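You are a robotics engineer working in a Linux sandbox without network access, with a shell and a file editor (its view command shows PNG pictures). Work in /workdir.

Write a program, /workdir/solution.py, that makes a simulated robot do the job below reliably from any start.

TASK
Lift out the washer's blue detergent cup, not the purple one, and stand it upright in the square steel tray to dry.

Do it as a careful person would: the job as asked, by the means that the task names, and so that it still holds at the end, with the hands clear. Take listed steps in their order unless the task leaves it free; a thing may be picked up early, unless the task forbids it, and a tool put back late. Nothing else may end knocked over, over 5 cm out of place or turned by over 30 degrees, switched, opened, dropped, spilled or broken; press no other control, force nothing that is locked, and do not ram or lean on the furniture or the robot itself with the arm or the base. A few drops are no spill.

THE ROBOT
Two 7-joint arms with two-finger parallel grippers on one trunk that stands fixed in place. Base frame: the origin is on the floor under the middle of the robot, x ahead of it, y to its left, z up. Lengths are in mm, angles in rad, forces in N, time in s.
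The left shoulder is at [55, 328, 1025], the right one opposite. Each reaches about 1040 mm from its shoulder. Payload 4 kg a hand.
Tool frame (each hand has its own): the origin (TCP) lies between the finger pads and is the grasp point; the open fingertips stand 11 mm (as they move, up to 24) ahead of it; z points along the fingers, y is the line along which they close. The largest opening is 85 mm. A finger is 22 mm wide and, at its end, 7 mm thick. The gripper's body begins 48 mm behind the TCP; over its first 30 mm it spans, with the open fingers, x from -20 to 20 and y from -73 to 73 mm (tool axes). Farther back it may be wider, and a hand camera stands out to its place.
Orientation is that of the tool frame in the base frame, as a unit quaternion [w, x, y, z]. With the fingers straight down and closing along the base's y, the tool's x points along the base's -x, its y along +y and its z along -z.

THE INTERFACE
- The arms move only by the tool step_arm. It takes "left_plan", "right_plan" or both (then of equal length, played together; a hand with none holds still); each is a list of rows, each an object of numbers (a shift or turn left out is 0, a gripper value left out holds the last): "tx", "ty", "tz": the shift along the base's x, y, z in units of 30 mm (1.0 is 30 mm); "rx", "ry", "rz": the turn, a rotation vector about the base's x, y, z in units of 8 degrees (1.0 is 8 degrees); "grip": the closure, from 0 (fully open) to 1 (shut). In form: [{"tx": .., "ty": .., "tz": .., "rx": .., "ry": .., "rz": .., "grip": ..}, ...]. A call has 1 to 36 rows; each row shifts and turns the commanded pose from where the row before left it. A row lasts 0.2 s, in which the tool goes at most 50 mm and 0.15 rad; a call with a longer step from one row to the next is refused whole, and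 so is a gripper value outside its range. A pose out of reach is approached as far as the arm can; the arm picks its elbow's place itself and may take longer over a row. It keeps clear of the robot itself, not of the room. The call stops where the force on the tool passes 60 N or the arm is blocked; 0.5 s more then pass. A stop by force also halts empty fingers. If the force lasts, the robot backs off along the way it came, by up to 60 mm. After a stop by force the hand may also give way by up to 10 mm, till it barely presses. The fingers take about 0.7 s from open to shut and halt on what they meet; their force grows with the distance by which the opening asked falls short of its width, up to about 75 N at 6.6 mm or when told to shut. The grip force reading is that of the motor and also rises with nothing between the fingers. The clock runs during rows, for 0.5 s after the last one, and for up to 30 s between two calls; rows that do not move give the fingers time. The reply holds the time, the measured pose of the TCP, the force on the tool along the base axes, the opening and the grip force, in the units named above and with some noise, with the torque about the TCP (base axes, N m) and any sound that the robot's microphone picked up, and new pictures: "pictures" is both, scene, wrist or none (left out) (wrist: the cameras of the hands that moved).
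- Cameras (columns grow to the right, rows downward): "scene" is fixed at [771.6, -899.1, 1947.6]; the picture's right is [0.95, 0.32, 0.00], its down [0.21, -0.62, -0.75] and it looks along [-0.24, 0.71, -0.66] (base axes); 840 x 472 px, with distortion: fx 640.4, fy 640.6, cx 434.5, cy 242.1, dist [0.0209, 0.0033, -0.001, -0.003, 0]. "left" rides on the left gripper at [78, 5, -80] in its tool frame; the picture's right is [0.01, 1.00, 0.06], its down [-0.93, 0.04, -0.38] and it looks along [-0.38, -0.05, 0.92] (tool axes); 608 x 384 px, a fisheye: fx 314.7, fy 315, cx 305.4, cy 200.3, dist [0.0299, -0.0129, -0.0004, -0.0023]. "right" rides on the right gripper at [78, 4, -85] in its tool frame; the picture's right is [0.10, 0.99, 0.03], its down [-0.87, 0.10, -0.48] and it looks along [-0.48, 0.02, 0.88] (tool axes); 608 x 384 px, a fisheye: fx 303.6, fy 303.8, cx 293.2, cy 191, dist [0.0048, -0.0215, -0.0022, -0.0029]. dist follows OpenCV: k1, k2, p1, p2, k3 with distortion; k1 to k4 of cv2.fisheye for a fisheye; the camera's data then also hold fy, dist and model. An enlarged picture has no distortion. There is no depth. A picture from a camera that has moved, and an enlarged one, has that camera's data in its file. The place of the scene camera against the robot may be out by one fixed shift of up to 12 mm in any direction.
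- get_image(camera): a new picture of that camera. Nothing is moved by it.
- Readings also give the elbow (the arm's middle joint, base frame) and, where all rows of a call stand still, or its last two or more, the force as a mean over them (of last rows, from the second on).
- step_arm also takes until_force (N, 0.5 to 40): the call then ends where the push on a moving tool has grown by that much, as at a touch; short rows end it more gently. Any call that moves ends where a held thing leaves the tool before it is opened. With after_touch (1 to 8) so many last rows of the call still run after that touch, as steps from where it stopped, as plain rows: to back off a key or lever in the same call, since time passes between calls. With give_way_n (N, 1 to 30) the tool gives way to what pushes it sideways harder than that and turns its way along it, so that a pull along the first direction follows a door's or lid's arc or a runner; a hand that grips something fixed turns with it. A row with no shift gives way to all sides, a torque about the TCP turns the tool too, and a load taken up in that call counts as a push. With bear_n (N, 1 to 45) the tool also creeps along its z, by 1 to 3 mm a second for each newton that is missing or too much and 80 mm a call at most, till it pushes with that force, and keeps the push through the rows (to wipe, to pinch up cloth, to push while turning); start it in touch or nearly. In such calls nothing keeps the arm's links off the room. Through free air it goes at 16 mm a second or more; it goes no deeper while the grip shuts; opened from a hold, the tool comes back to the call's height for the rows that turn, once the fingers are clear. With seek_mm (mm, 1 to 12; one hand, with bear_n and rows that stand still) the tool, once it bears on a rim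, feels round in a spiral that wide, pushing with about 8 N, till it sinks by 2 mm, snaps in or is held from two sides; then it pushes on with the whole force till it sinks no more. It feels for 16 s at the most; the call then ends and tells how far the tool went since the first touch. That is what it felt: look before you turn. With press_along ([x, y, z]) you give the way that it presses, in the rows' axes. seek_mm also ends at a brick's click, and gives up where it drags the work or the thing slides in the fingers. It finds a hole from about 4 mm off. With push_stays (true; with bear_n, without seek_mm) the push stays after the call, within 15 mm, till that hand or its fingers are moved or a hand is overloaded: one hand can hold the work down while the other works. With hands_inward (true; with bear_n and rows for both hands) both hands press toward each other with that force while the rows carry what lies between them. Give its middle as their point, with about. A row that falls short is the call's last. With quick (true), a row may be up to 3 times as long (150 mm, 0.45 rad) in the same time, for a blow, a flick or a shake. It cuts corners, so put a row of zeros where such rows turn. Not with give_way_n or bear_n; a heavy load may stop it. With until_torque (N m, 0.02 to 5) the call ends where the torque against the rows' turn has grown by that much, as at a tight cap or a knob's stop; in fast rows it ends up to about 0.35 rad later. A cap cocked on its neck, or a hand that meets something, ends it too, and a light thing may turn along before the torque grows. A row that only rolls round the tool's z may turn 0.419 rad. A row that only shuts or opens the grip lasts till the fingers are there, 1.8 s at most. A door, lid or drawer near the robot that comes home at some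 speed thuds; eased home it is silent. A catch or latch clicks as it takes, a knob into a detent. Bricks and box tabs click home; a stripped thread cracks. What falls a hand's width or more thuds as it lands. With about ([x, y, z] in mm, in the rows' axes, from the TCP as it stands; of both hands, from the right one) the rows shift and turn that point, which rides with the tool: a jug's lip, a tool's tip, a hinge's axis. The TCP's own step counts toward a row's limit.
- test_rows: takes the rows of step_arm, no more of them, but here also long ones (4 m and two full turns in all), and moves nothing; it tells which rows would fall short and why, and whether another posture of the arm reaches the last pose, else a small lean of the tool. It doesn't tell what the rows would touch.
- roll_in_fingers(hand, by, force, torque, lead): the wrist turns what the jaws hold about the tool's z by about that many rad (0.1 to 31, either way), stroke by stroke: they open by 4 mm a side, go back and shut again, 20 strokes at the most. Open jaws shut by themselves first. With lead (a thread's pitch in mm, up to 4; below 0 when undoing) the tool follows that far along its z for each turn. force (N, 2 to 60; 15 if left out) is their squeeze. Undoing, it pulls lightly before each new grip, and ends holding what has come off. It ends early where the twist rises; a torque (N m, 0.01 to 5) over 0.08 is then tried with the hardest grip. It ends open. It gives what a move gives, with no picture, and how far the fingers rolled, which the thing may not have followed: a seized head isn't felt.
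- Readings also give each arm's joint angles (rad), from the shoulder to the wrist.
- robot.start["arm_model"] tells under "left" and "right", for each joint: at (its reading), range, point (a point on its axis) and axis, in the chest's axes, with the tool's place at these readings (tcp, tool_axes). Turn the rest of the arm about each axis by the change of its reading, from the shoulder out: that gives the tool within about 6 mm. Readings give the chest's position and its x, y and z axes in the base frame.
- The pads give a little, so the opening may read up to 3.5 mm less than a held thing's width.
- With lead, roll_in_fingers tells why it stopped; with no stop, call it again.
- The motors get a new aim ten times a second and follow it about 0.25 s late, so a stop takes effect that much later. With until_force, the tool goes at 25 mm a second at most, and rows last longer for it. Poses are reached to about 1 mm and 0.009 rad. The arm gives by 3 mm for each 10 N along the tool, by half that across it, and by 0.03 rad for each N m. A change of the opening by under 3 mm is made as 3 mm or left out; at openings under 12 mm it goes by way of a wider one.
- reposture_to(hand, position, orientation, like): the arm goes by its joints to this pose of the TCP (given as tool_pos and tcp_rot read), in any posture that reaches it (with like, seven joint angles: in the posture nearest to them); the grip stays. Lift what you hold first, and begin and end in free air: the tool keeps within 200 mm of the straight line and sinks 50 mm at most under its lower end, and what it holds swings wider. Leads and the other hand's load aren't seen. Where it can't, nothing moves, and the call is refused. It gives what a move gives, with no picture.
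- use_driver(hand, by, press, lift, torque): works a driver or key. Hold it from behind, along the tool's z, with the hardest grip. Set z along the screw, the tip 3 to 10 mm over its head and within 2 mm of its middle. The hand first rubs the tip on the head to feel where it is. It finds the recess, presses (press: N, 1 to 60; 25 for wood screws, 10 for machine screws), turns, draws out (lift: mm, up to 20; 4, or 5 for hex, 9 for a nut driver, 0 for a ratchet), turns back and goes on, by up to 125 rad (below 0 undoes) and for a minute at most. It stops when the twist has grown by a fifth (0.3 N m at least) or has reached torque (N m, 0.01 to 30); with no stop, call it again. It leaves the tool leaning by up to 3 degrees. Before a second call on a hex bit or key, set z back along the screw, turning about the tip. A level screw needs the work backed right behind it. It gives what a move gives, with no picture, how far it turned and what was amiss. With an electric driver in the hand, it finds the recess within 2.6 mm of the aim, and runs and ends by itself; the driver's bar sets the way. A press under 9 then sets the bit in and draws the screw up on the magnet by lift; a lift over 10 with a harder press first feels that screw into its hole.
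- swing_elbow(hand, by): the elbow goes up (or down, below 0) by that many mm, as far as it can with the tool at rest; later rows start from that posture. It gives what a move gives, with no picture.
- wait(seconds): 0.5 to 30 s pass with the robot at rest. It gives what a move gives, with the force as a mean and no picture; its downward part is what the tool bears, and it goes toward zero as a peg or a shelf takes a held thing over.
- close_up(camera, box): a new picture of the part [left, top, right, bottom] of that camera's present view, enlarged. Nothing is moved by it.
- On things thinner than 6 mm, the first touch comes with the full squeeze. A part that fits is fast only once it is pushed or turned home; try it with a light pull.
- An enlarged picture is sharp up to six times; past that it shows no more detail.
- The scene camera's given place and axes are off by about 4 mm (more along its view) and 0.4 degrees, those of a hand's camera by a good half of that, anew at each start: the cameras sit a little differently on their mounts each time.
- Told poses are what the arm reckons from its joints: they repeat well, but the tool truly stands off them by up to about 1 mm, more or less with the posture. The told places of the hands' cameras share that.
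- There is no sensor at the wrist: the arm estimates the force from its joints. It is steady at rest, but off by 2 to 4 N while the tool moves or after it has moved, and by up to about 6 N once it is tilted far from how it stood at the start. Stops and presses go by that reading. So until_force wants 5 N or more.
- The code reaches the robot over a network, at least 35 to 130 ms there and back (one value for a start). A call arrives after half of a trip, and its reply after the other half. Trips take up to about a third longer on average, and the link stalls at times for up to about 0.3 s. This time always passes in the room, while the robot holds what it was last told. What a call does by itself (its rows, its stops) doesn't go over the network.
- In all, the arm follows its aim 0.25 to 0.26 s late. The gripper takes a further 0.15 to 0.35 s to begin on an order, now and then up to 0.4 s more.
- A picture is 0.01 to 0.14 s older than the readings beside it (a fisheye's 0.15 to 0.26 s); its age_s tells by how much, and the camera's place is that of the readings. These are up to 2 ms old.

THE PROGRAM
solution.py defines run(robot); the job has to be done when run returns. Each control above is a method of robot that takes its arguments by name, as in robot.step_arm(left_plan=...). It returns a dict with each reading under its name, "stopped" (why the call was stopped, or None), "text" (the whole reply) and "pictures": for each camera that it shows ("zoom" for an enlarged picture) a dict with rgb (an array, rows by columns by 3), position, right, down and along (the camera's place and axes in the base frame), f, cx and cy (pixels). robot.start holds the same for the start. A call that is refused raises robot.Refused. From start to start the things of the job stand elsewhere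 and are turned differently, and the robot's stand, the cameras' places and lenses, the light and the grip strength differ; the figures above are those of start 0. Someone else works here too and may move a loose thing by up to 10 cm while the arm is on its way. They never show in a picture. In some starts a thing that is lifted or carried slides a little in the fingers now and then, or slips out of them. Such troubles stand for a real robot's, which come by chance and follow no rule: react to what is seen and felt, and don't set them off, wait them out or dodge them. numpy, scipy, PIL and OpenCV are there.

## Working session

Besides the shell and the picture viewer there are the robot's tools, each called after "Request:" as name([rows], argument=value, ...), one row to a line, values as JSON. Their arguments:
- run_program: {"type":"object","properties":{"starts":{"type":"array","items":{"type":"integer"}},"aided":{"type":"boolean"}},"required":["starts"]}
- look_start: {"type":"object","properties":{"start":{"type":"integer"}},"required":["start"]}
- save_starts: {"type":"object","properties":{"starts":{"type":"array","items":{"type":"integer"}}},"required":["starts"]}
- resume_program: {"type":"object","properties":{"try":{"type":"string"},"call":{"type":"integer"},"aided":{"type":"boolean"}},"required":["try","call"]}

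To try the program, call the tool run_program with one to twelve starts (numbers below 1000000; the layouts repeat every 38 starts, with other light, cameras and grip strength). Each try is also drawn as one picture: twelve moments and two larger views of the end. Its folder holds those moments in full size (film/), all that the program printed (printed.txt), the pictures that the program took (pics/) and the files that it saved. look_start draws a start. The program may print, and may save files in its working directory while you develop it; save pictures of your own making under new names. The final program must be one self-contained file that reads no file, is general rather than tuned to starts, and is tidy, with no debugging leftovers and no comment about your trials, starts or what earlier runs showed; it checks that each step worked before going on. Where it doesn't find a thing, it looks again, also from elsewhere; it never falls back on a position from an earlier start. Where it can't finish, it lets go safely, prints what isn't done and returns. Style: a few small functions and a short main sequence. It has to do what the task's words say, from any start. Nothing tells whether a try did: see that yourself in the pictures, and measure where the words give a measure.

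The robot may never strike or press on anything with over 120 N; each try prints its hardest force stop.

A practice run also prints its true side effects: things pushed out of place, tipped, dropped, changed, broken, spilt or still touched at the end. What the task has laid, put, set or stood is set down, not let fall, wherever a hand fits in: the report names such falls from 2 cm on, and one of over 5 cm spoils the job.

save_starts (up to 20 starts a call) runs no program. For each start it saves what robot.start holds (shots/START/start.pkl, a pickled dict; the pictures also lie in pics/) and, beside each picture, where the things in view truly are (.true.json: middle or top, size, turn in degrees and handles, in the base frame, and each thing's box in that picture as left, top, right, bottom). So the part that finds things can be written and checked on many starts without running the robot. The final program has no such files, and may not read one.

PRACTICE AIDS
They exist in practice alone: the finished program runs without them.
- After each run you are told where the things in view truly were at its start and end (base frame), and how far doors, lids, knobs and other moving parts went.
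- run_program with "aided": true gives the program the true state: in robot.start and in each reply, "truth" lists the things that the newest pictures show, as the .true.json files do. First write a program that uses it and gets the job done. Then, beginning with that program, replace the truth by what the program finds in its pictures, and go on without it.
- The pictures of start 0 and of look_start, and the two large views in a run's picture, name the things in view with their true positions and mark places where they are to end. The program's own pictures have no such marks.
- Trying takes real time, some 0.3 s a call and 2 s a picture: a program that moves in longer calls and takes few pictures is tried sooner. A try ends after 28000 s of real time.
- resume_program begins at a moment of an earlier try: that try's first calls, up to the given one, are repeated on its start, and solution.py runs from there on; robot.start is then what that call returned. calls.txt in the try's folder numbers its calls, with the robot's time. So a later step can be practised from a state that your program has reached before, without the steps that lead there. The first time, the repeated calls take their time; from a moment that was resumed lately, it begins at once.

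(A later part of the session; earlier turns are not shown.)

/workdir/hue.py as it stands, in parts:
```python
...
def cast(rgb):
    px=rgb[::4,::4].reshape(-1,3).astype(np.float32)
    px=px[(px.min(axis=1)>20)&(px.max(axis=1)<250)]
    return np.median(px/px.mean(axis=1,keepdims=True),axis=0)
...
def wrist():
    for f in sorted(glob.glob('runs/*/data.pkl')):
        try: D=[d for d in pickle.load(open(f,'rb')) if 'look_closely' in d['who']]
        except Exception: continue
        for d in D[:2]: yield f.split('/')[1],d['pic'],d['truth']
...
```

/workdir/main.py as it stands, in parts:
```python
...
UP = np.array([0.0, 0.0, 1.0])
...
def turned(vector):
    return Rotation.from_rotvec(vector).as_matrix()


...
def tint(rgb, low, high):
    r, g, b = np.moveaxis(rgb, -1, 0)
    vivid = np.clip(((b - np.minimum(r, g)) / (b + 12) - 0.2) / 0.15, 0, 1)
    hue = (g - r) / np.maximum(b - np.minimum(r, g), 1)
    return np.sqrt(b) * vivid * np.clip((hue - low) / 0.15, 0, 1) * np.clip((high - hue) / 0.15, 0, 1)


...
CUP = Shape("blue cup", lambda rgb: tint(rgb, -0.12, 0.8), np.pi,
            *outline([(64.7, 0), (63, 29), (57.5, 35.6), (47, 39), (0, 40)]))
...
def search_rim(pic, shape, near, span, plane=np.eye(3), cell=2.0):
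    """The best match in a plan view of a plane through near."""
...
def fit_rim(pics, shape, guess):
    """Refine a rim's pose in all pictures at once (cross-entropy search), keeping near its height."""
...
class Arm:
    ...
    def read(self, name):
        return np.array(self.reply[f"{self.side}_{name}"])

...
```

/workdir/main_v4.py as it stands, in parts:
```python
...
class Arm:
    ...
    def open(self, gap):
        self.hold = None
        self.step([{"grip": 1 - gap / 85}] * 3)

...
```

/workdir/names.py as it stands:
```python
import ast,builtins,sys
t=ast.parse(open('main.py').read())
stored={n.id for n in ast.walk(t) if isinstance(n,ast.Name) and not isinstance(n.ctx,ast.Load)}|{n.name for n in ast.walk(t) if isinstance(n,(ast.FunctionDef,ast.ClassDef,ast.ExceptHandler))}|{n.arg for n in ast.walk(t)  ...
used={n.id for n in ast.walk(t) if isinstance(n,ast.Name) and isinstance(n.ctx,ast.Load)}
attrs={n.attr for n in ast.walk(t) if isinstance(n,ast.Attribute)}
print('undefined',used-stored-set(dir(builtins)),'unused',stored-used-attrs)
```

```bash
cd /workdir && cat main.py
```

```text
"""Lift the blue detergent cup out of the washer's drawer and stand it in the steel tray."""
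from collections import namedtuple
from itertools import product
from types import SimpleNamespace

import cv2
import numpy as np
from numpy.linalg import norm
from scipy.spatial.transform import Rotation

UP = np.array([0.0, 0.0, 1.0])
UPPER_ARM, FOREARM, HAND, REACH = 421, 315, 310, 727
DRAWER_HEIGHT = 1275  # Roughly; only for the first search.
# The washer, measured from the "seat": the rim of the cup in the drawer, x to the left, y to the front.
TOP, FRONT, TRAY_RIM, CLEAR = 42, -140, 87, 195
PLACES_ON_TOP = np.array([(-250, -330, TRAY_RIM), (-80, -300, TRAY_RIM), (-420, -300, TRAY_RIM)])
CUP_SPACING = 102
PROUD = 25  # The rim of the cup in the tray stands this far above the tray's.
PINCH = np.array([-12, -40, 0])  # Where the fingers take the cup's wall.
STRADDLE = 12.2  # The opening with which the fingers fit over that wall.
FLAT, STEEP = 0.08, 0.8  # The range of the hand's pitch.
ATTEMPTS = 8

Rim = namedtuple("Rim", "centre axes score")
Shape = namedtuple("Shape", "name shade symmetry points normals")
Hold = namedtuple("Hold", "pos axes pitch")


class Setback(Exception):
    """A step did not have the result that the next one needs."""


def level(angle):
    return np.array([np.cos(angle), np.sin(angle), 0.0])


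def bearing(vector):
    return np.arctan2(vector[1], vector[0])


def turned(vector):
    return Rotation.from_rotvec(vector).as_matrix()


def at_height(point, z):
    return np.r_[point[:2], z]


def tool_axes(heading, pitch):
    """Fingers pitched below the level, closing sideways, with the camera on top."""
    return Rotation.from_euler("ZYZ", [heading, np.pi / 2 + pitch, np.pi]).as_matrix()


# Seeing: cups and tray are found by their rims, which show as thin light bands.

def tint(rgb, low, high):
    r, g, b = np.moveaxis(rgb, -1, 0)
    vivid = np.clip(((b - np.minimum(r, g)) / (b + 12) - 0.2) / 0.15, 0, 1)
    hue = (g - r) / np.maximum(b - np.minimum(r, g), 1)
    return np.sqrt(b) * vivid * np.clip((hue - low) / 0.15, 0, 1) * np.clip((high - hue) / 0.15, 0, 1)


def lightness(rgb):
    return np.sqrt(rgb.min(axis=-1))


def outline(quarter):
    """Evenly spaced points and outward normals of a rim, from the corners of one quarter."""
    half = np.vstack([quarter, np.multiply(quarter, [-1, 1])[-2::-1]])
    ring = np.vstack([half, -half[1:]])
    along = np.r_[0, np.cumsum(norm(np.diff(ring, axis=0), axis=1))]
    at = np.linspace(0, along[-1], 160, endpoint=False)
    points = np.c_[np.interp(at, along, ring[:, 0]), np.interp(at, along, ring[:, 1]), 0 * at]
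    normals = np.cross(np.roll(points, -1, 0) - np.roll(points, 1, 0), UP)
    return points, normals / norm(normals, axis=1)[:, None]


CUP = Shape("blue cup", lambda rgb: tint(rgb, -0.12, 0.8), np.pi,
            *outline([(64.7, 0), (63, 29), (57.5, 35.6), (47, 39), (0, 40)]))
PURPLE_CUP = CUP._replace(name="purple cup", shade=lambda rgb: tint(rgb, -1.0, -0.12))
TRAY = Shape("tray", lightness, np.pi / 2, *outline([(99, 0), (99, 79), (96.3, 89), (89, 96.3), (79, 99), (0, 99)]))


def project(pic, points):
    x, y, z = np.moveaxis((points - pic["position"]) @ np.c_[pic["right"], pic["down"], pic["along"]], -1, 0)
    k = pic.get("dist", np.zeros(5))
    if pic.get("model") == "fisheye":
        r = np.hypot(x, y) + 1e-9
        t = np.minimum(np.arctan2(r, z), 1.4)
        s = t * np.polyval([*k[::-1], 1], t * t) / r
        x, y = x * s, y * s
    else:
        x, y = np.clip([x, y] / np.maximum(z, 1), -1.5, 1.5)
        r = x * x + y * y
        s = np.polyval([k[4], k[1], k[0], 1], r) + 2 * k[2] * y + 2 * k[3] * x
        x, y = x * s + k[3] * r, y * s + k[2] * r
    return np.stack([pic["cx"] + pic["f"] * x, pic["cy"] + pic.get("fy", pic["f"]) * y], -1).astype(np.float32)


def sampler(pic, shade):
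    """A function that gives the picture's shade at points of the room."""
    image = shade(cv2.GaussianBlur(pic["rgb"].astype(np.float32), (0, 0), 0.7))
    return lambda points: cv2.remap(image, project(pic, points), None, cv2.INTER_LINEAR, borderValue=np.nan)


def ranked(rims):
    return sorted(rims, key=lambda rim: -rim.score)


def leans(rim):
    return rim.axes[2, 2] < 0.9999


def search_rim(pic, shape, near, span, plane=np.eye(3), cell=2.0):
    """The best match in a plan view of a plane through near."""
    size = int(norm(shape.points, axis=1).max() / cell) + 4
    ticks = cell * np.arange(-size - span // cell, size + span // cell + 1)
    grid = near + np.dstack(np.meshgrid(ticks, ticks)) @ plane.T[:2]
    plan = cv2.GaussianBlur(sampler(pic, shape.shade)(grid), (0, 0), 1.0)
    edges = np.nan_to_num(np.dstack(np.gradient(plan)[::-1]))
    edges /= norm(edges, axis=2, keepdims=True) + 0.25
    matches = []
    for yaw in np.linspace(0, shape.symmetry, 45, endpoint=False):
        axes, stencil = turned(yaw * UP), np.zeros((2 * size + 1, 2 * size + 1, 2), np.float32)
        for side in (-1, 1):
            col, row, _ = np.round((shape.points + 3 * side * shape.normals) @ axes.T / cell + size).astype(int).T
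            np.add.at(stencil, (row, col), -side * (shape.normals @ axes.T)[:, :2] / (2 * len(row)))
        _, score, _, (col, row) = cv2.minMaxLoc(cv2.matchTemplate(edges, stencil, cv2.TM_CCORR))
        matches.append(Rim(grid[row + size, col + size], plane @ axes, score))
    return ranked(matches)[0]


def fit_rim(pics, shape, guess):
    """Refine a rim's pose in all pictures at once (cross-entropy search), keeping near its height."""
    shades = [sampler(pic, shape.shade) for pic in pics]
    rng, tilt = np.random.default_rng(0), 0.1 * leans(guess)
    moves = rng.normal(size=(200, 6)) * [4, 4, 6, tilt, tilt, 0.03]
    sight = pics[0]["position"] - guess.centre
    moves[:, :2] += moves[:, 2:3] * sight[:2] / sight[2]
    for _ in range(14):
        axes = (turned(moves[:, 3:]) @ guess.axes).transpose(0, 2, 1)
        lines = [(shape.points + k * shape.normals) @ axes + guess.centre + moves[:, None, :3] for k in (-4.2, 0, 4.2)]
        inner, middle, outer = (np.array([shade(line) for shade in shades]) for line in lines)
        steps = np.nan_to_num([middle - inner, middle - outer])
        scores = (steps / (np.abs(steps) + 1)).mean(axis=(0, 1, 3)) - (moves[:, 2] / 60) ** 2
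        best = moves[np.argsort(-scores)[:25]]
        moves = rng.multivariate_normal(best.mean(axis=0), 1.5 * np.cov(best.T), len(moves))
    move = best.mean(axis=0)
    return Rim(guess.centre + move[:3], turned(move[3:]) @ guess.axes, scores.max())


def locate(pic, shape, near, span, heights):
    """The best level rim at one of the heights; for a cup that matches none well, leaning ones too."""
    found = [fit_rim([pic], shape, search_rim(pic, shape, at_height(near, z), span)) for z in heights]
    if shape is CUP and 0.05 < ranked(found)[0].score < 0.42:
        planes = [turned(lean * level(way * np.pi / 4)) for lean in (0.35, 0.7) for way in range(8)]
        leaning = [search_rim(pic, shape, rim.centre + 8 * UP, 60, plane) for rim in found for plane in planes]
        found += [fit_rim([pic], shape, rim) for rim in ranked(leaning)[:6]]
    return ranked(found)[0]


def facing(rim, direction):
    """The same rim, with its x axis toward the given side."""
    flip = np.copysign(1, rim.axes[:, 0] @ direction)
    return rim._replace(axes=rim.axes * [flip, flip, 1])


class Arm:
    """One arm: its latest readings, its reach and its checked moves."""

    def __init__(self, robot, side):
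        self.robot, self.side, self.reply = robot, side, robot.start
        model = robot.start["arm_model"][side]
        self.shoulder = at_height(model["point"][0], 0) + robot.start["chest position"]
        self.mirror = np.sign(model["axis"][0][2])
        self.camera_error = np.zeros(3)
        self.hold = None

    def read(self, name):
        return np.array(self.reply[f"{self.side}_{name}"])

    @property
    def pos(self):
        return self.read("tool_pos")

    @property
    def axes(self):
        return Rotation.from_quat(np.roll(self.read("tcp_rot"), -1)).as_matrix()

    @property
    def holding(self):
        return self.hold is not None and 1 < self.read("finger_gap") < 9

    def check_hold(self):
        if not self.holding:
            raise Setback("the cup is not between the fingers")

    def stretch(self, pos, axes):
        return pos - HAND * axes[:, 2] - self.shoulder

    def spare(self, pos, axes):
        return REACH - norm(self.stretch(pos, axes))

    def flattened(self, pos, axes):
        """The axes, pitched up until pos is within reach."""
        for _ in range(80):
            if self.spare(pos, axes) < 0:
                axes = axes @ turned([0, 0.01, 0])
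        return axes

    def drawn_in(self, pos, axes):
        """The place, drawn toward the shoulder until it is within reach."""
        stretch = self.stretch(pos, axes)
        excess = norm(stretch[:2]) - np.sqrt(max(REACH**2 - stretch[2] ** 2, 0))
        return pos - max(excess, 0) * level(bearing(stretch))

    def posture(self, pos, axes):
        """The joint angles that keep the elbow highest, and the elbow's place."""
        stretch = self.stretch(pos, axes)
        d, heading = min(norm(stretch), REACH), bearing(stretch)
        bend = np.arccos((d * d - UPPER_ARM**2 - FOREARM**2) / (2 * UPPER_ARM * FOREARM))
        lean = np.arccos(stretch[2] / norm(stretch)) - np.arcsin(FOREARM * np.sin(bend) / d)
        forearm = Rotation.from_euler("ZY", [heading, lean + bend])
        twist, nod, roll = (forearm.inv() * Rotation.from_matrix(axes * [-1, -1, 1])).as_euler("ZYZ")
        joints = np.array([heading, lean, 0, bend, -twist, nod, -roll])
        joints[::2] *= self.mirror
        return joints, self.shoulder + UPPER_ARM * (np.sin(lean) * level(heading) + np.cos(lean) * UP)

    def call(self, control, **arguments):
        try:
            self.reply = control(**arguments)
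        except self.robot.Refused as refusal:
            raise Setback(str(refusal)) from refusal

    def step(self, rows, **options):
        self.call(self.robot.step_arm, **{f"{self.side}_plan": rows}, **options)

    def glide(self, pos, axes, stride, **options):
        shift, turn = pos - self.pos, Rotation.from_matrix(self.flattened(pos, axes) @ self.axes.T).as_rotvec()
        count = int(np.clip(np.ceil(max(norm(shift), 350 * norm(turn)) / stride), 1, 36))
        row = np.r_[shift / 30, np.degrees(turn) / 8] / count
        self.step([dict(zip(("tx", "ty", "tz", "rx", "ry", "rz"), row.tolist()))] * count, **options)

    def move(self, pos, axes, stride=35):
        self.glide(pos, axes, min(stride, 22) if self.holding else stride)
        if self.reply["stopped"] or norm(self.pos - pos) > 8:
            raise Setback(self.reply["stopped"] or "the hand fell short of its aim")

    def feel(self, pos, axes):
        """Creep toward pos, and stop at a touch."""
        self.glide(pos, axes, 2, until_force=5)

    def set_gap(self, gap):
        self.hold = None
        self.step([{"grip": 1 - gap / 85}] * 3)

    def rise(self):
        """Draw the hanging hand in from the machines' knobs and handles, lift it and roll its camera to the top."""
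        inward = -np.sign(self.shoulder[1])
        low, high = self.shoulder + [(250, 110 * inward, 105), (300, 70 * inward, 420)]
        self.move(low, self.axes)
        self.move(high, tool_axes(0, 0.8) * [-1, -1, 1])
        self.move(high, self.axes @ turned(self.mirror * self.read("joint angles")[6] * UP), 48)

    def perch(self, heading, distance):
        """Hold the hand out above the furniture."""
        if self.axes[2, 0] < 0.5:
            self.rise()
        self.move(self.shoulder + distance * level(heading) + 465 * UP, tool_axes(heading, 0.35))

    def lift_elbow(self):
        self.call(self.robot.swing_elbow, hand=self.side, by=150)
        self.call(self.robot.reposture_to, hand=self.side, position=self.pos.tolist(),
                  orientation=self.read("tcp_rot").tolist(), like=self.posture(self.pos, self.axes)[0].tolist())

    def picture(self):
        """Pictures lag behind the readings, so the hand first comes to rest."""
        self.call(self.robot.wait, seconds=0.6)
        pic = self.robot.get_image(camera=self.side)["pictures"][self.side]
        return {**pic, "position": pic["position"] - self.axes @ self.camera_error}

    def look(self, point, heading, back):
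        """A picture from short of the point, looking ahead and down, and past the cup if it is held."""
        axes = tool_axes(heading, 0.42)
        pos = point - back * level(heading) - 95 * self.holding * axes[:, 1]
        self.move(self.drawn_in(pos, tool_axes(heading, 0.33)), axes)
        return self.picture()

    def calibrate(self):
        """Correct the camera's place by where it sees the light edges of the open finger pads."""
        pic, offsets, pad = self.picture(), np.arange(-8, 8, 0.2), 46.8
        light = sampler(pic, lightness)

        def line(y):
            spots = np.stack(np.broadcast_arrays(11, y + offsets, np.arange(-20, -5)[:, None]), -1)
            return light(self.pos + spots @ self.axes.T).mean(axis=0)

        bands = [line(y - 2) + line(y + 2) - line(y - 3.4) - line(y + 3.4) for y in (-pad, pad)]
        left, right = offsets[np.argmax(bands, axis=1)]
        sight = (pic["position"] - self.pos) @ self.axes - [11, 0, -13]
        self.camera_error += [0, (left + right) / 2, 0] + sight * (right - left) / (2 * pad)


# Finding the drawer, the cup and the tray.

def spot_drawer(robot, arm):
    """The seat, roughly: from the scene, a close-up of it, or else with the hand raised to look."""
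    pic = robot.start["pictures"]["scene"]
    for camera in (arm.side, "scene", None):
        seat = search_rim(pic, CUP, np.array([600, 0, DRAWER_HEIGHT]), 900)
        seat = ranked([seat, search_rim(scene_close_up(robot, seat.centre), CUP, seat.centre, 80)])[0]
        if seat.score > 0.3:
            return facing(seat, np.cross(UP, seat.centre))
        if camera:
            arm.perch(0.3, 400)
            pic = robot.get_image(camera=camera)["pictures"][camera]
    raise Setback("the blue cup is not to be seen")


def scene_close_up(robot, point):
    whole = robot.start["pictures"]["scene"]
    col, row = np.clip(project(whole, point), 70, np.subtract(whole["rgb"].shape[1::-1], 70)).astype(int).tolist()
    return robot.close_up(camera="scene", box=[col - 70, row - 70, col + 70, row + 70])["pictures"]["zoom"]


def find(arm, seat, shape, likely, rises):
    """Look at the likely places, then along the washer's top, until the rim shows plainly in mid-picture."""
    for place in [*likely, *(seat.centre + PLACES_ON_TOP @ seat.axes.T)]:
        for _ in range(2):
            pic = arm.look(at_height(place, seat.centre[2] + CLEAR), bearing(place - arm.shoulder), 150)
            rim = locate(pic, shape, place, 280, seat.centre[2] + np.array(rises))
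            if rim.score > 0.32 and norm((rim.centre - place)[:2]) < 60:
                return rim
            if rim.score < 0.15:
                break
            place = rim.centre
    raise Setback(f"no upright {shape.name} is to be seen")


def look_closely(arm, cup):
    """The cup's exact pose, and by how much the purple cup narrows the gap beside its wall."""
    heading, beside = bearing(cup.axes[:, 0]), -20 * cup.axes[:, 1]
    far = arm.look(at_height(cup.centre + beside, arm.pos[2]), heading, 140)
    cup = facing(locate(far, CUP, cup.centre, 100, cup.centre[2] + np.array([-15, 0, 15])), cup.axes[:, 0])
    if cup.score < 0.36:
        raise Setback("the cup does not stand where it was seen")
    pics = [far, arm.look(cup.centre + beside + 65 * UP, heading, 85)]
    cup = fit_rim(pics, CUP, cup)
    if cup.score < 0.38:
        raise Setback("the two views of the cup disagree")
    purple = fit_rim(pics, PURPLE_CUP, search_rim(pics[1], PURPLE_CUP, cup.centre - CUP_SPACING * cup.axes[:, 1], 24))
    crowding = CUP_SPACING - abs((cup.centre - purple.centre) @ purple.axes[:, 1])
    return cup, np.clip(crowding, 0, 12) if purple.score > 0.25 else 0


def in_drawer(cup, seat):
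    return cup.centre[2] < seat.centre[2] + TOP


def in_tray(cup, tray):
    rim = (cup.centre + CUP.points @ cup.axes.T - tray.centre) @ tray.axes
    return np.abs(rim[:, :2]).max() < 103 and np.abs(rim[:, 2] - PROUD).max() < 16


# Planning: the washer's top is at the limit of the arm's reach, so the hand lies nearly level.

def pinch_point(pitch):
    """The TCP in the cup's frame, as deep as the rim lets the hand go at this pitch."""
    return PINCH + (15 - 30 * np.sin(pitch)) * UP


def elbow_room(arm, seat, pos, axes):
    """How far the middle lines of the arm's links stay from the washer."""
    elbow = arm.posture(pos, axes)[1]
    links = np.vstack([np.linspace(arm.shoulder, elbow, 15), np.linspace(elbow, pos - HAND * axes[:, 2], 12)])
    _, ahead, height = ((links - seat.centre) @ seat.axes).T
    return np.hypot(np.maximum(ahead - FRONT, 0), np.maximum(height - TOP, 0)).min()


def placings(arm, seat, tray, pitch, room_wanted):
    """Rated places and headings of the hand that stand the cup well inside the tray."""
    for turn in np.radians(np.arange(-45, 46, 7.5)):
        heading = bearing(tray.centre - arm.shoulder) + turn
        frame, axes, flat = turned(heading * UP), tool_axes(heading, pitch), tool_axes(heading, FLAT)
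        for dx, dy in product(np.arange(-28, 29, 7), repeat=2):
            pos = tray.centre + tray.axes @ [dx, dy, PROUD] + frame @ pinch_point(pitch)
            spare = min(arm.spare(pos, axes), arm.spare(pos + 65 * UP, flat))
            if spare >= 0 and np.abs(CUP.points @ frame.T @ tray.axes + [dx, dy, 0]).max() < 83:
                room = elbow_room(arm, seat, pos, axes)
                if room > room_wanted:
                    yield min(room, 110) + 0.4 * min(spare, 40) - 0.5 * np.hypot(dx, dy) - 3 * abs(turn), pos, heading


def plan_placing(arm, scene, steepest):
    """The best placing at the steepest pitch that has one: the steeper, the deeper the fingers bite."""
    for room_wanted, pitch in product((100, 65), np.arange(steepest, 0.17, -0.035)):
        rated = list(placings(arm, scene.seat, scene.tray, pitch, room_wanted))
        if rated:
            _, pos, heading = max(rated, key=lambda placing: placing[0])
            return pos, heading, pitch
    raise Setback("the cup or the tray is out of reach")


def way_up(arm, seat, pos, axes):
    """Places above pos, up to the height at which a held cup clears everything on the washer."""
    clear, flat = seat.centre[2] + CLEAR, tool_axes(bearing(axes[:, 2]), FLAT)
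    heights = [z for z in (pos[2] + 55, pos[2] + 95) if z < clear - 20] + [clear]
    return [arm.drawn_in(at_height(pos, z), flat) for z in heights]


# The steps of the job.

def get_ready(robot):
    """Find the drawer, and raise the hand that reaches it."""
    right, left = Arm(robot, "right"), Arm(robot, "left")
    seat = spot_drawer(robot, right)
    arm = right if right.spare(seat.centre + seat.axes @ PINCH, seat.axes @ tool_axes(0, 0.2)) > -20 else left
    arm.perch(bearing(seat.centre + seat.axes @ PLACES_ON_TOP[0] - arm.shoulder), 565)
    arm.lift_elbow()
    arm.calibrate()
    return arm, seat


def straddle(arm, cup, pitch, crowding):
    """Nip the cup's wall to square it, ease it off the purple cup and feel on down over it. Gives the felt rim."""
    axes, pos = cup.axes @ tool_axes(-crowding / 200, pitch), cup.centre + cup.axes @ pinch_point(pitch)
    tips_in = cup.centre + cup.axes @ (PINCH + [0, crowding / 2 - 1.3, 20 * np.sin(pitch) + 11 * np.cos(pitch) - 6])
    eased = pos + (crowding + 2.5) * cup.axes[:, 1]
    arm.set_gap(STRADDLE)
    arm.move(tips_in + 18 * UP, axes, 20)
    arm.feel(tips_in, axes)
    arm.set_gap(0)
    arm.move(at_height(eased, arm.pos[2] + 1), axes, 3)
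    arm.set_gap(STRADDLE)
    arm.feel(eased - 7 * UP, axes)
    short = arm.pos[2] - pos[2]
    if short > 6:
        raise Setback("the fingers did not get down over the cup's wall")
    arm.move(arm.pos + UP, axes)
    return cup._replace(centre=cup.centre + short * UP)


def straddle_leaning(arm, cup, pitch):
    """Lower wider fingers over the sloping wall, so that their closing turns the cup upright."""
    roll = np.arcsin(-cup.axes[2, 1])
    upright, slope = cup.axes @ turned([roll, 0, 0]), 22 * np.tan(roll)
    axes = upright @ tool_axes(0, pitch)
    pos = cup.centre + cup.axes @ PINCH + upright @ (pinch_point(pitch) - PINCH + [0, -slope, 2])
    arm.set_gap(STRADDLE + 2 * abs(slope) + 4)
    arm.move(pos + 35 * UP, axes, 20)
    arm.feel(pos, axes)
    if arm.pos[2] > pos[2] + 6:
        raise Setback("the fingers did not get down over the leaning cup's wall")


def pick_up(arm, scene):
    """Pinch the cup's wall, as steeply as the arm can both here and at the tray."""
    cup, crowding = look_closely(arm, facing(scene.cup, scene.cup.centre - arm.shoulder))
    seated = in_drawer(cup, scene.seat) and not leans(cup)
    if seated and scene.seat_felt:
        # A cup that fell back may sit askew, but the knuckles pass the washer only square to the drawer.
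        cup = cup._replace(axes=scene.seat.axes)
    steepest = arm.flattened(cup.centre + cup.axes @ PINCH, tool_axes(bearing(cup.axes[:, 0]), STEEP))
    *_, pitch = plan_placing(arm, scene, np.arcsin(steepest[:, 0] @ cup.axes[:, 0]))
    if leans(cup):
        straddle_leaning(arm, cup, pitch)
    else:
        cup = straddle(arm, cup, pitch, crowding)
    if seated:
        scene.seat, scene.seat_felt = cup, True
    arm.set_gap(0)
    arm.hold = Hold(arm.pos, arm.axes, pitch)
    arm.check_hold()


def get_clear(arm, seat):
    """Raise the hand above everything on the washer, and open it there if it is empty."""
    axes = arm.axes
    for pos in way_up(arm, seat, arm.pos, axes):
        arm.move(pos, axes, 14)
    if not arm.holding:
        arm.set_gap(85)


def stand_in_tray(arm, scene):
    """See where the tray is now, lower the cup into it until it stands, and let go."""
    scene.tray = find(arm, scene.seat, TRAY, [scene.tray.centre], [TRAY_RIM])
    pos, heading, pitch = plan_placing(arm, scene, arm.hold.pitch)
    axes = tool_axes(heading, pitch)
    arm.move(way_up(arm, scene.seat, pos, axes)[-1], axes)
    arm.move(pos + 65 * UP, axes, 10)
    arm.check_hold()
    arm.feel(pos - 12 * UP, axes)
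    if arm.pos[2] > pos[2] + 33:
        raise Setback("the cup did not get down to the tray's floor")
    arm.set_gap(STRADDLE + 4)


def is_done(arm, scene):
    """Look where the cup has come to rest, and whether that is upright in the tray."""
    get_clear(arm, scene.seat)
    likely = [arm.pos + arm.axes @ PINCH, scene.seat.centre]
    scene.cup = find(arm, scene.seat, CUP, likely, [0, TRAY_RIM + PROUD])
    if in_drawer(scene.cup, scene.seat):
        scene.cup = scene.cup._replace(axes=scene.seat.axes)
        return False
    scene.tray = find(arm, scene.seat, TRAY, [scene.tray.centre], [TRAY_RIM])
    return in_tray(scene.cup, scene.tray)


def move_cup(arm, seat):
    tray = find(arm, seat, TRAY, [], TRAY_RIM + np.array([-12, 0, 12]))
    scene = SimpleNamespace(seat=seat, seat_felt=False, cup=seat, tray=tray)
    for _ in range(ATTEMPTS):
        try:
            if not arm.holding:
                pick_up(arm, scene)
            get_clear(arm, scene.seat)
            stand_in_tray(arm, scene)
        except Setback as setback:
            print(f"Setback: {setback}")
        if not arm.holding and is_done(arm, scene):
            return
    raise Setback("every attempt failed")


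def withdraw(arm, seat):
    """Put a cup that is still held back where it was taken, and draw the hand away."""
    try:
        if arm.holding:
            pos, axes, _ = arm.hold
            get_clear(arm, seat)
            for above in reversed(way_up(arm, seat, pos, axes)):
                arm.move(above, axes, 14)
            arm.feel(pos - 3 * UP, axes)
            arm.set_gap(STRADDLE)
        get_clear(arm, seat)
        arm.perch(bearing(arm.pos - arm.shoulder), 450)
    except Setback as setback:
        print(f"Not done: the hand was not drawn clear ({setback}).")


def run(robot):
    arm = None
    try:
        arm, seat = get_ready(robot)
        move_cup(arm, seat)
        print("The blue cup stands upright in the tray.")
    except Setback as setback:
        print(f"Not done: the blue cup was not seen standing in the tray ({setback}).")
    if arm:
        withdraw(arm, seat)
```

```bash
cd /workdir && cat hue.py; echo ------; cat chk.py; echo ------; cat dbg.py; echo -----; cat errs.py; echo ----; cat lg.sh; ls; ls runs | tail -50
```

```text
import glob,pickle,json,numpy as np,cv2
from PIL import Image
from main import *
np.set_printoptions(precision=2,suppress=True,linewidth=200)
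def cast(rgb):
    px=rgb[::4,::4].reshape(-1,3).astype(np.float32)
    px=px[(px.min(axis=1)>20)&(px.max(axis=1)<250)]
    return np.median(px/px.mean(axis=1,keepdims=True),axis=0)
def rimhue(pic,x,g):
    im=cv2.GaussianBlur(pic['rgb'].astype(np.float32),(0,0),0.7)/g
    P=np.array(x['centre'])+33*UP+CUP.points@turned(np.radians(x['yaw'])*UP).T
    c=cv2.remap(im.astype(np.float32),project(pic,P[None]),None,cv2.INTER_LINEAR)[0]
    r,gg,b=c.T; v=(b-np.minimum(r,gg))/(b+12); ok=(v>0.33)&(b>50)
    if ok.sum()<60: return np.nan
    return np.median(((gg-r)/np.maximum(b-np.minimum(r,gg),1))[ok])
def rows(items):
    out=[];names=[]
    for name,pic,T in items:
        g=cast(pic['rgb']); b=T.get('detergent cup')
        if not b or b['tilt']: continue
        ax=turned(np.radians(b['yaw'])*UP)
        p=T.get('softener cup') or {**b,'centre':np.array(b['centre'])+102*ax[:,1]}
        out.append([rimhue(pic,b,1),rimhue(pic,p,1),rimhue(pic,b,g),rimhue(pic,p,g),*g]); names.append(name)
    return np.array(out),names
def wrist():
    for f in sorted(glob.glob('runs/*/data.pkl')):
        try: D=[d for d in pickle.load(open(f,'rb')) if 'look_closely' in d['who']]
        except Exception: continue
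        for d in D[:2]: yield f.split('/')[1],d['pic'],d['truth']
def scene():
    for f in sorted(glob.glob('shots/*/pics/000_scene.true.json')):
        T={x['name']:x for x in json.load(open(f))['things']}
        yield f.split('/')[1],pickle.load(open(f.split('/pics')[0]+'/start.pkl','rb'))['pictures']['scene'],T
def zoom():
    for f in sorted(glob.glob('runs/*/data.pkl')):
        try: D=[d for d in pickle.load(open(f,'rb')) if 'scene_close_up' in d['who']]
        except Exception: continue
        for d in D[:1]: yield f.split('/')[1],d['pic'],d['truth']
if __name__=='__main__':
  for nm,it in (('wrist',wrist),('scene',scene),('zoom',zoom)):
    v,n=rows(it()); print(nm,len(v),len({x.split('start')[-1] for x in n}),'blue purple | balanced blue purple | cast')
    for q in (0,5,50,95,100): print('  ',q,np.nanpercentile(v,q,axis=0))
------
import sys,glob,json,os,re,numpy as np
from PIL import Image
from main import *
np.set_printoptions(precision=1,suppress=True)
def load(f):
    d=json.load(open(f[:-4]+'.json')); d={k:(np.array(v) if isinstance(v,list) else v) for k,v in d.items()}
    d['rgb']=np.array(Image.open(f).convert('RGB')); return d
r='runs/038_start4041/pics/'
for z in (1274,1277,1280,1283,1286):
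    cup=locate(load(r+'047_right.png'),CUP,np.array([860,-320,0.]),280,z+np.array([0,112]))
    tray=locate(load(r+'049_right.png'),TRAY,np.array([875,-311,0.]),280,[z+87])
    rim=(cup.centre+CUP.points@cup.axes.T-tray.centre)@tray.axes
    print(z,cup.centre,'%.2f'%cup.score,leans(cup),tray.centre,'%.2f'%tray.score,np.abs(rim[:,:2]).max().round(1),(rim[:,2]-25).mean().round(1))
import cv2
from mont import mont
ims=[]
for f in sorted(glob.glob(r+'*_right.png')):
    n=os.path.basename(f)[:3]
    if n in ('000','010','015','017'): continue
    p=load(f); t=locate(p,TRAY,np.array([875,-311,0.]),100,[1350,1360,1370,1380,1390])
    print(n,p['position'],p['age_s'],t.centre,'%.2f'%t.score)
------


# ---- practice logging ----
np.set_printoptions(precision=1, suppress=True, linewidth=220)
_T = {}; _D = []; _P = {}
def _upd(r):
    t = r.get('truth')
    if t is None: return
    if isinstance(t, dict): t = t.get('things', t)
    for x in t: _T[x['name']] = x
def _ts(nm):
    x = _T.get(nm)
    return f"{np.array(x['centre'])} y{x['yaw']:.0f} t{x['tilt']}" if x else ''
class _R:
    def __init__(s, r): s._r = r; s.start = r.start; s.Refused = r.Refused; s.n = 0; _upd(r.start)
    def __getattr__(s, k):
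        f = getattr(s._r, k)
        def g(**kw):
            import inspect
            s.n += 1
            who = [x.function for x in inspect.stack(0)[1:8] if x.function not in ('step', 'glide', 'picture', 'run', 'call')][:2]
            try: r = f(**kw)
            except s._r.Refused as e:
                print(s.n, k, 'REFUSED', e); raise
            _upd(r)
            if k == 'wait': return r
            h = kw.get('hand') or ('left' if 'left_plan' in kw else 'right' if 'right_plan' in kw else None)
            if h and f'{h}_tool_pos' in r:
                R = Rotation.from_quat(np.roll(r[h + '_tcp_rot'], -1)).as_matrix()
                _P.update(pos=np.array(r[h + '_tool_pos']), axes=R, gap=r[h + '_finger_gap'])
                snd = [l for l in r['text'].split('\n') if any(w in l.lower() for w in ('sound', 'thud', 'click', 'hear'))]
                print(s.n, '/'.join(who), 't', r['t'], np.array(r[h + '_tool_pos']), 'h%.0f p%.0f' % (np.degrees(bearing(R[:, 2])), np.degrees(np.arcsin(-R[2, 2]))), 'gap', r[h + '_finger_gap'], 'F', np.array(r[h + '_wrist_force']), 'q', np.array(r[h + '_joint angles']), 'STOP ' + r['stopped'][:90] if r['stopped'] else '', *snd,
                      f"INH {(_T['detergent cup']['centre'] - _P['pos']) @ R} t{_T['detergent cup']['tilt']}" if 1 < _P['gap'] < 9 and 'detergent cup' in _T else '')
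            else:
                inh = ''
                if 1 < _P.get('gap', 0) < 9 and 'detergent cup' in _T:
                    inh = f"INHAND {(_T['detergent cup']['centre'] - _P['pos']) @ _P['axes']}"
                print(s.n, 'PIC', '/'.join(who), 'cup', _ts('detergent cup'), 'tray', _ts('steel tray'), 'purple', _ts('softener cup'), inh)
                _D.append(dict(n=s.n, who=who, pic=list(r['pictures'].values())[0], truth=dict(_T), **_P))
            return r
        return g
def _wrap(f):
    def g(pics, shape, *a, **kw):
        r = f(pics, shape, *a, **kw)
        nm = 'detergent cup' if shape is CUP else 'steel tray' if shape is TRAY else 'softener cup'
        x = _T.get(nm); e = ''; sy = np.degrees(shape.symmetry)
        if x:
            c = r.centre - r.axes[:, 2] * (22.5 if shape is TRAY else 33)
            e = f"err {(c - x['centre']) @ turned(bearing(_P['axes'][:, 2]) * UP)} yaw {(np.degrees(bearing(r.axes[:, 0])) - x['yaw'] + sy / 2) % sy - sy / 2:.1f} truetilt {x['tilt']}"
        print('    fit', nm[:5], len(pics), r.centre, 'yaw %.1f tilt %.1f score %.2f' % (np.degrees(bearing(r.axes[:, 0])), np.degrees(np.arccos(min(1, r.axes[2, 2]))), r.score), e)
        return r
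    return g
fit_rim = _wrap(fit_rim)
_feel = Arm.feel
def _f(self, pos, axes):
    import inspect
    _feel(self, pos, axes)
    print('=%s p%.0f %+.1f%s' % (inspect.stack(0)[1].function[:5], np.degrees(np.arcsin(-axes[2, 2])), self.pos[2] - pos[2], '*' if self.reply['stopped'] else ''))
Arm.feel = _f
_run = run
def run(robot):
    import contextlib, traceback, pickle
    with open('log.txt', 'w', buffering=1) as buf, contextlib.redirect_stdout(buf):
        try: _run(_R(robot))
        except Exception: print('CRASH', traceback.format_exc()[-600:])
    pickle.dump(_D, open('data.pkl', 'wb'))
    print(' | '.join(l[:200] for l in open('log.txt').read().split('\n') if l and not l[0].isdigit() and l[0] != ' '))
-----
import sys,glob,re,numpy as np
np.set_printoptions(precision=2,suppress=True)
for pre in sys.argv[1:]:
    for key,thr in (('fit deter 2',0.38),('fit steel 1',0.5)):
        v=[]
        for p in pre.split(','):
          for f in glob.glob(f'runs/{p}_*/log.txt'):
            for l in open(f):
                m=re.search(r'score ([\d.]+) err \[([^\]]*)\]',l)
                if key in l and m and float(m[1])>thr and 'truetilt 0' in l: v.append([float(m[1])]+list(map(float,m[2].split())))
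        v=np.array(v); print(pre,key,len(v),'mean',v.mean(0),'sd',v.std(0),'max',np.abs(v[:,1:]).max(0))
----
#!/bin/bash
sed -e 's/ purple .*t[0-9]* INHAND/ INHAND/' -e 's/ purple.*//' -e 's/ q \[[^]]*\]//' -e 's/stopped in //' -e 's/ (.* hand): the force.*//' -e 's/ truetilt 0//' -e 's/ tilt 0.0//' runs/$1/log.txt | cut -c1-200
base.py
chk.py
dbg.py
drop.py
errs.py
hack.py
hue.py
lg.sh
main.py
main_v1.py
main_v2.py
main_v3.py
main_v4.py
main_v5.py
mkexp.py
mkres.py
mont.py
names.py
perc.py
pics
pics.py
reach.py
reach2.py
res.py
runs
shots
skew.py
solution.py
start0
summ.py
t1.py
t2.py
t3.py
t4.py
t5.py
t6.py
t7.py
tab.py
tab2.py
v
vis.py
030_start1035
030_start1037
030_start15
030_start61
031_start1025
032_start1025
033_start1025
034_start1025
035_start1003
035_start1005
035_start1025
035_start61
036_start1004
036_start1017
036_start1020
036_start1021
036_start1025
036_start1031
036_start1036
037_start4028
037_start4029
037_start4030
037_start4031
037_start4032
037_start4033
037_start4034
037_start4035
037_start4036
037_start4037
038_start4038
038_start4039
038_start4040
038_start4041
038_start4042
038_start4043
038_start4044
038_start4045
038_start4046
040_start2021
040_start4028
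040_start4038
040_start4041
040_start4042
040_start4045
041_start2021
041_start4028
041_start4038
041_start4041
041_start4042
041_start4045
```

```bash
cd /workdir && cp main.py main_v6.py && python3 - <<'E'
s=open('main.py').read()
s=s.replace('''ATTEMPTS = 8
''','''HUE_SPLIT = 0.05  # Blue lies above it, purple below.
ATTEMPTS = 8
''')
s=s.replace('tint(rgb, -0.12, 0.8)','tint(rgb, HUE_SPLIT, 0.8)').replace('tint(rgb, -1.0, -0.12)','tint(rgb, -1.0, HUE_SPLIT)')
open('main.py','w').write(s)
E
diff main_v6.py main.py
cat > split.py <<'E'
import sys, numpy as np
from multiprocessing import Pool
from hue import *
cv2.setNumThreads(1)
SPL=(-0.12,-0.04,0.0,0.05,0.1)
def one(a):
    kind,name,pic,T=a
    b=T.get('detergent cup')
    if not b or b['tilt']: return None
    ax=turned(np.radians(b['yaw'])*UP)
    p=T.get('softener cup')
    if not p: return None
    bc=np.array(b['centre'])+33*UP; pc=np.array(p['centre'])+33*UP
    if norm(bc-pc)>130: return None
    out=[]
    for s in SPL:
        sh=CUP._replace(shade=lambda rgb,s=s: tint(rgb,s,0.8))
        ps=CUP._replace(shade=lambda rgb,s=s: tint(rgb,-1.0,s))
        rb=search_rim(pic,sh,bc,24); rp=search_rim(pic,sh,pc,24); pp=search_rim(pic,ps,pc,24)
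        if kind=='wrist':
            rb=fit_rim([pic],sh,rb); rp=fit_rim([pic],sh,rp); pp=fit_rim([pic],ps,pp)
        out.append([rb.score,rp.score,pp.score])
    return name,np.array(out)
if __name__=='__main__':
    for kind,it in (('scene',scene),('zoom',zoom),('wrist',wrist)):
        seen={};items=[]
        for n,pic,T in it():
            k=n.split('start')[-1]; seen[k]=seen.get(k,0)+1
            if seen[k]<=(2 if kind=='wrist' else 1): items.append((kind,n,pic,T))
        with Pool(4) as P: R=[r for r in P.map(one,items) if r]
        if not R: print(kind,'none'); continue
        v=np.array([r[1] for r in R]); print(kind,len(v))
        for i,s in enumerate(SPL):
            d=v[:,i,0]-v[:,i,1]
            print('  split',s,'blue',np.percentile(v[:,i,0],[0,5,50]),'purple-as-blue',np.percentile(v[:,i,1],[50,95,100]),'margin',np.percentile(d,[0,5]),R[d.argmin()][0],'purple',np.percentile(v[:,i,2],[0,5,50]))
E
nproc; time python3 split.py
```

```text
21a22
> HUE_SPLIT = 0.05  # Blue lies above it, purple below.
78c79
< CUP = Shape("blue cup", lambda rgb: tint(rgb, -0.12, 0.8), np.pi,
---
> CUP = Shape("blue cup", lambda rgb: tint(rgb, HUE_SPLIT, 0.8), np.pi,
80c81
< PURPLE_CUP = CUP._replace(name="purple cup", shade=lambda rgb: tint(rgb, -1.0, -0.12))
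---
> PURPLE_CUP = CUP._replace(name="purple cup", shade=lambda rgb: tint(rgb, -1.0, HUE_SPLIT))
2
scene 18
  split -0.12 blue [0.25 0.37 0.64] purple-as-blue [0.13 0.19 0.2 ] margin [0.16 0.25] 1011 purple [0.19 0.19 0.34]
  split -0.04 blue [0.25 0.37 0.64] purple-as-blue [0.13 0.19 0.21] margin [0.17 0.26] 1011 purple [0.18 0.18 0.34]
  split 0.0 blue [0.26 0.37 0.65] purple-as-blue [0.13 0.19 0.21] margin [0.18 0.26] 1011 purple [0.17 0.18 0.34]
  split 0.05 blue [0.28 0.38 0.66] purple-as-blue [0.14 0.19 0.21] margin [0.19 0.26] 1011 purple [0.16 0.18 0.34]
  split 0.1 blue [0.29 0.39 0.67] purple-as-blue [0.14 0.19 0.21] margin [0.19 0.28] 1011 purple [0.15 0.17 0.33]
zoom 12
  split -0.12 blue [0.59 0.63 0.78] purple-as-blue [0.16 0.19 0.2 ] margin [0.47 0.5 ] 016_start1011 purple [0.25 0.29 0.39]
  split -0.04 blue [0.59 0.63 0.78] purple-as-blue [0.16 0.19 0.2 ] margin [0.48 0.5 ] 016_start1011 purple [0.25 0.28 0.38]
  split 0.0 blue [0.6  0.64 0.78] purple-as-blue [0.16 0.19 0.2 ] margin [0.49 0.51] 016_start1011 purple [0.25 0.28 0.38]
  split 0.05 blue [0.62 0.65 0.8 ] purple-as-blue [0.16 0.19 0.2 ] margin [0.5  0.53] 016_start1011 purple [0.25 0.28 0.38]
  split 0.1 blue [0.65 0.68 0.81] purple-as-blue [0.15 0.2  0.2 ] margin [0.54 0.56] 016_start1011 purple [0.24 0.28 0.38]
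wrist 106
  split -0.12 blue [0.51 0.57 0.66] purple-as-blue [0.16 0.19 0.58] margin [0.01 0.41] 041_start4045 purple [0.35 0.36 0.45]
  split -0.04 blue [0.51 0.58 0.66] purple-as-blue [0.16 0.18 0.49] margin [0.09 0.41] 041_start4045 purple [0.34 0.37 0.45]
  split 0.0 blue [0.51 0.58 0.66] purple-as-blue [0.16 0.18 0.45] margin [0.14 0.41] 041_start4045 purple [0.33 0.37 0.45]
  split 0.05 blue [0.53 0.59 0.68] purple-as-blue [0.16 0.18 0.38] margin [0.23 0.43] 041_start4045 purple [0.33 0.37 0.45]
  split 0.1 blue [0.56 0.62 0.7 ] purple-as-blue [0.16 0.19 0.31] margin [0.33 0.45] 041_start4045 purple [0.33 0.37 0.45]
real	2m23.216s
user	4m35.940s
sys	0m1.829s
```

```bash
cd /workdir && cat > split2.py <<'E'
import sys, numpy as np
from multiprocessing import Pool
from hue import *
cv2.setNumThreads(1)
SPL=(-0.12,0.0,0.05,0.1,0.15)
CASTS={'cyan':[0.86,1.06,1.08],'green':[0.93,1.09,0.98],'warm':[1.12,0.97,0.91],'magenta':[1.07,0.92,1.02],'blue':[0.92,0.97,1.12]}
def one(a):
    name,pic,T,g=a
    pic={**pic,'rgb':np.clip(pic['rgb']/cast(pic['rgb'])*g,0,255).astype(np.uint8)}
    b=T['detergent cup'];p=T['softener cup']
    bc=np.array(b['centre'])+33*UP; pc=np.array(p['centre'])+33*UP
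    out=[]
    for s in SPL:
        sh=CUP._replace(shade=lambda rgb,s=s: tint(rgb,s,0.8))
        out.append([fit_rim([pic],sh,search_rim(pic,sh,c,24)).score for c in (bc,pc)])
    return np.array(out)
if __name__=='__main__':
    seen={}
    for n,pic,T in wrist():
        k=n.split('start')[-1]
        if 'softener cup' in T and not T['detergent cup']['tilt']: seen.setdefault(k,(n,pic,T))
    C=np.array([cast(x[1]['rgb']) for x in seen.values()]); print(len(C),'casts',C.mean(0),C.std(0),C.min(0),C.max(0), 'g-r',np.percentile(C[:,1]-C[:,0],[0,5,50,95,100]))
    items=list(seen.values())[::7]+[seen['4045']]
    for nm,g in CASTS.items():
        with Pool(2) as P: v=np.array(P.map(one,[(*x,g) for x in items]))
        print(nm,len(v))
        for i,s in enumerate(SPL): print('  split',s,'blue',np.percentile(v[:,i,0],[0,50]),'purple-as-blue',np.percentile(v[:,i,1],[50,100]),'margin %.2f'%(v[:,i,0]-v[:,i,1]).min())
E
time python3 split2.py
```

```text
53 casts [1.01 1.   1.  ] [0.04 0.02 0.04] [0.88 0.95 0.91] [1.09 1.05 1.08] g-r [-0.11 -0.09 -0.01  0.08  0.16]
cyan 9
  split -0.12 blue [0.5  0.57] purple-as-blue [0.4  0.54] margin 0.01
  split 0.0 blue [0.51 0.57] purple-as-blue [0.33 0.4 ] margin 0.16
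  split 0.05 blue [0.53 0.6 ] purple-as-blue [0.31 0.36] margin 0.18
  split 0.1 blue [0.54 0.64] purple-as-blue [0.26 0.33] margin 0.21
  split 0.15 blue [0.55 0.67] purple-as-blue [0.21 0.31] margin 0.24
green 9
  split -0.12 blue [0.55 0.61] purple-as-blue [0.17 0.27] margin 0.28
  split 0.0 blue [0.55 0.62] purple-as-blue [0.16 0.24] margin 0.36
  split 0.05 blue [0.55 0.62] purple-as-blue [0.16 0.23] margin 0.38
  split 0.1 blue [0.56 0.64] purple-as-blue [0.16 0.2 ] margin 0.42
  split 0.15 blue [0.56 0.67] purple-as-blue [0.16 0.18] margin 0.43
warm 9
  split -0.12 blue [0.57 0.63] purple-as-blue [0.16 0.18] margin 0.41
  split 0.0 blue [0.57 0.63] purple-as-blue [0.16 0.18] margin 0.41
  split 0.05 blue [0.58 0.65] purple-as-blue [0.16 0.18] margin 0.41
  split 0.1 blue [0.58 0.67] purple-as-blue [0.16 0.18] margin 0.43
  split 0.15 blue [0.59 0.65] purple-as-blue [0.16 0.18] margin 0.45
magenta 9
  split -0.12 blue [0.56 0.63] purple-as-blue [0.16 0.18] margin 0.40
  split 0.0 blue [0.57 0.64] purple-as-blue [0.16 0.18] margin 0.42
  split 0.05 blue [0.58 0.67] purple-as-blue [0.16 0.18] margin 0.44
  split 0.1 blue [0.55 0.64] purple-as-blue [0.16 0.17] margin 0.38
  split 0.15 blue [0.4  0.51] purple-as-blue [0.14 0.18] margin 0.25
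blue 9
  split -0.12 blue [0.52 0.58] purple-as-blue [0.21 0.3 ] margin 0.24
  split 0.0 blue [0.53 0.6 ] purple-as-blue [0.17 0.23] margin 0.30
  split 0.05 blue [0.54 0.63] purple-as-blue [0.17 0.22] margin 0.32
  split 0.1 blue [0.55 0.66] purple-as-blue [0.17 0.22] margin 0.35
  split 0.15 blue [0.58 0.66] purple-as-blue [0.17 0.21] margin 0.40
real	0m39.061s
user	1m7.478s
sys	0m1.023s
```

```bash
cd /workdir && sed -i 's/HUE_SPLIT = 0.05/HUE_SPLIT = 0.08/' main.py && python3 names.py; cat main.py dbg.py > solution.py; python3 errs.py 041
```

```text
undefined set() unused {'__init__', 'run', '_'}
041 fit deter 2 10 mean [  0.56  -8.2  -28.19  11.32] sd [ 0.11 11.82 45.1  16.98] max [26.4 97.1 37.6]
041 fit steel 1 23 mean [ 0.64  0.35  1.81 -0.86] sd [0.07 2.24 0.7  1.58] max [3.2 3.1 2.8]
```

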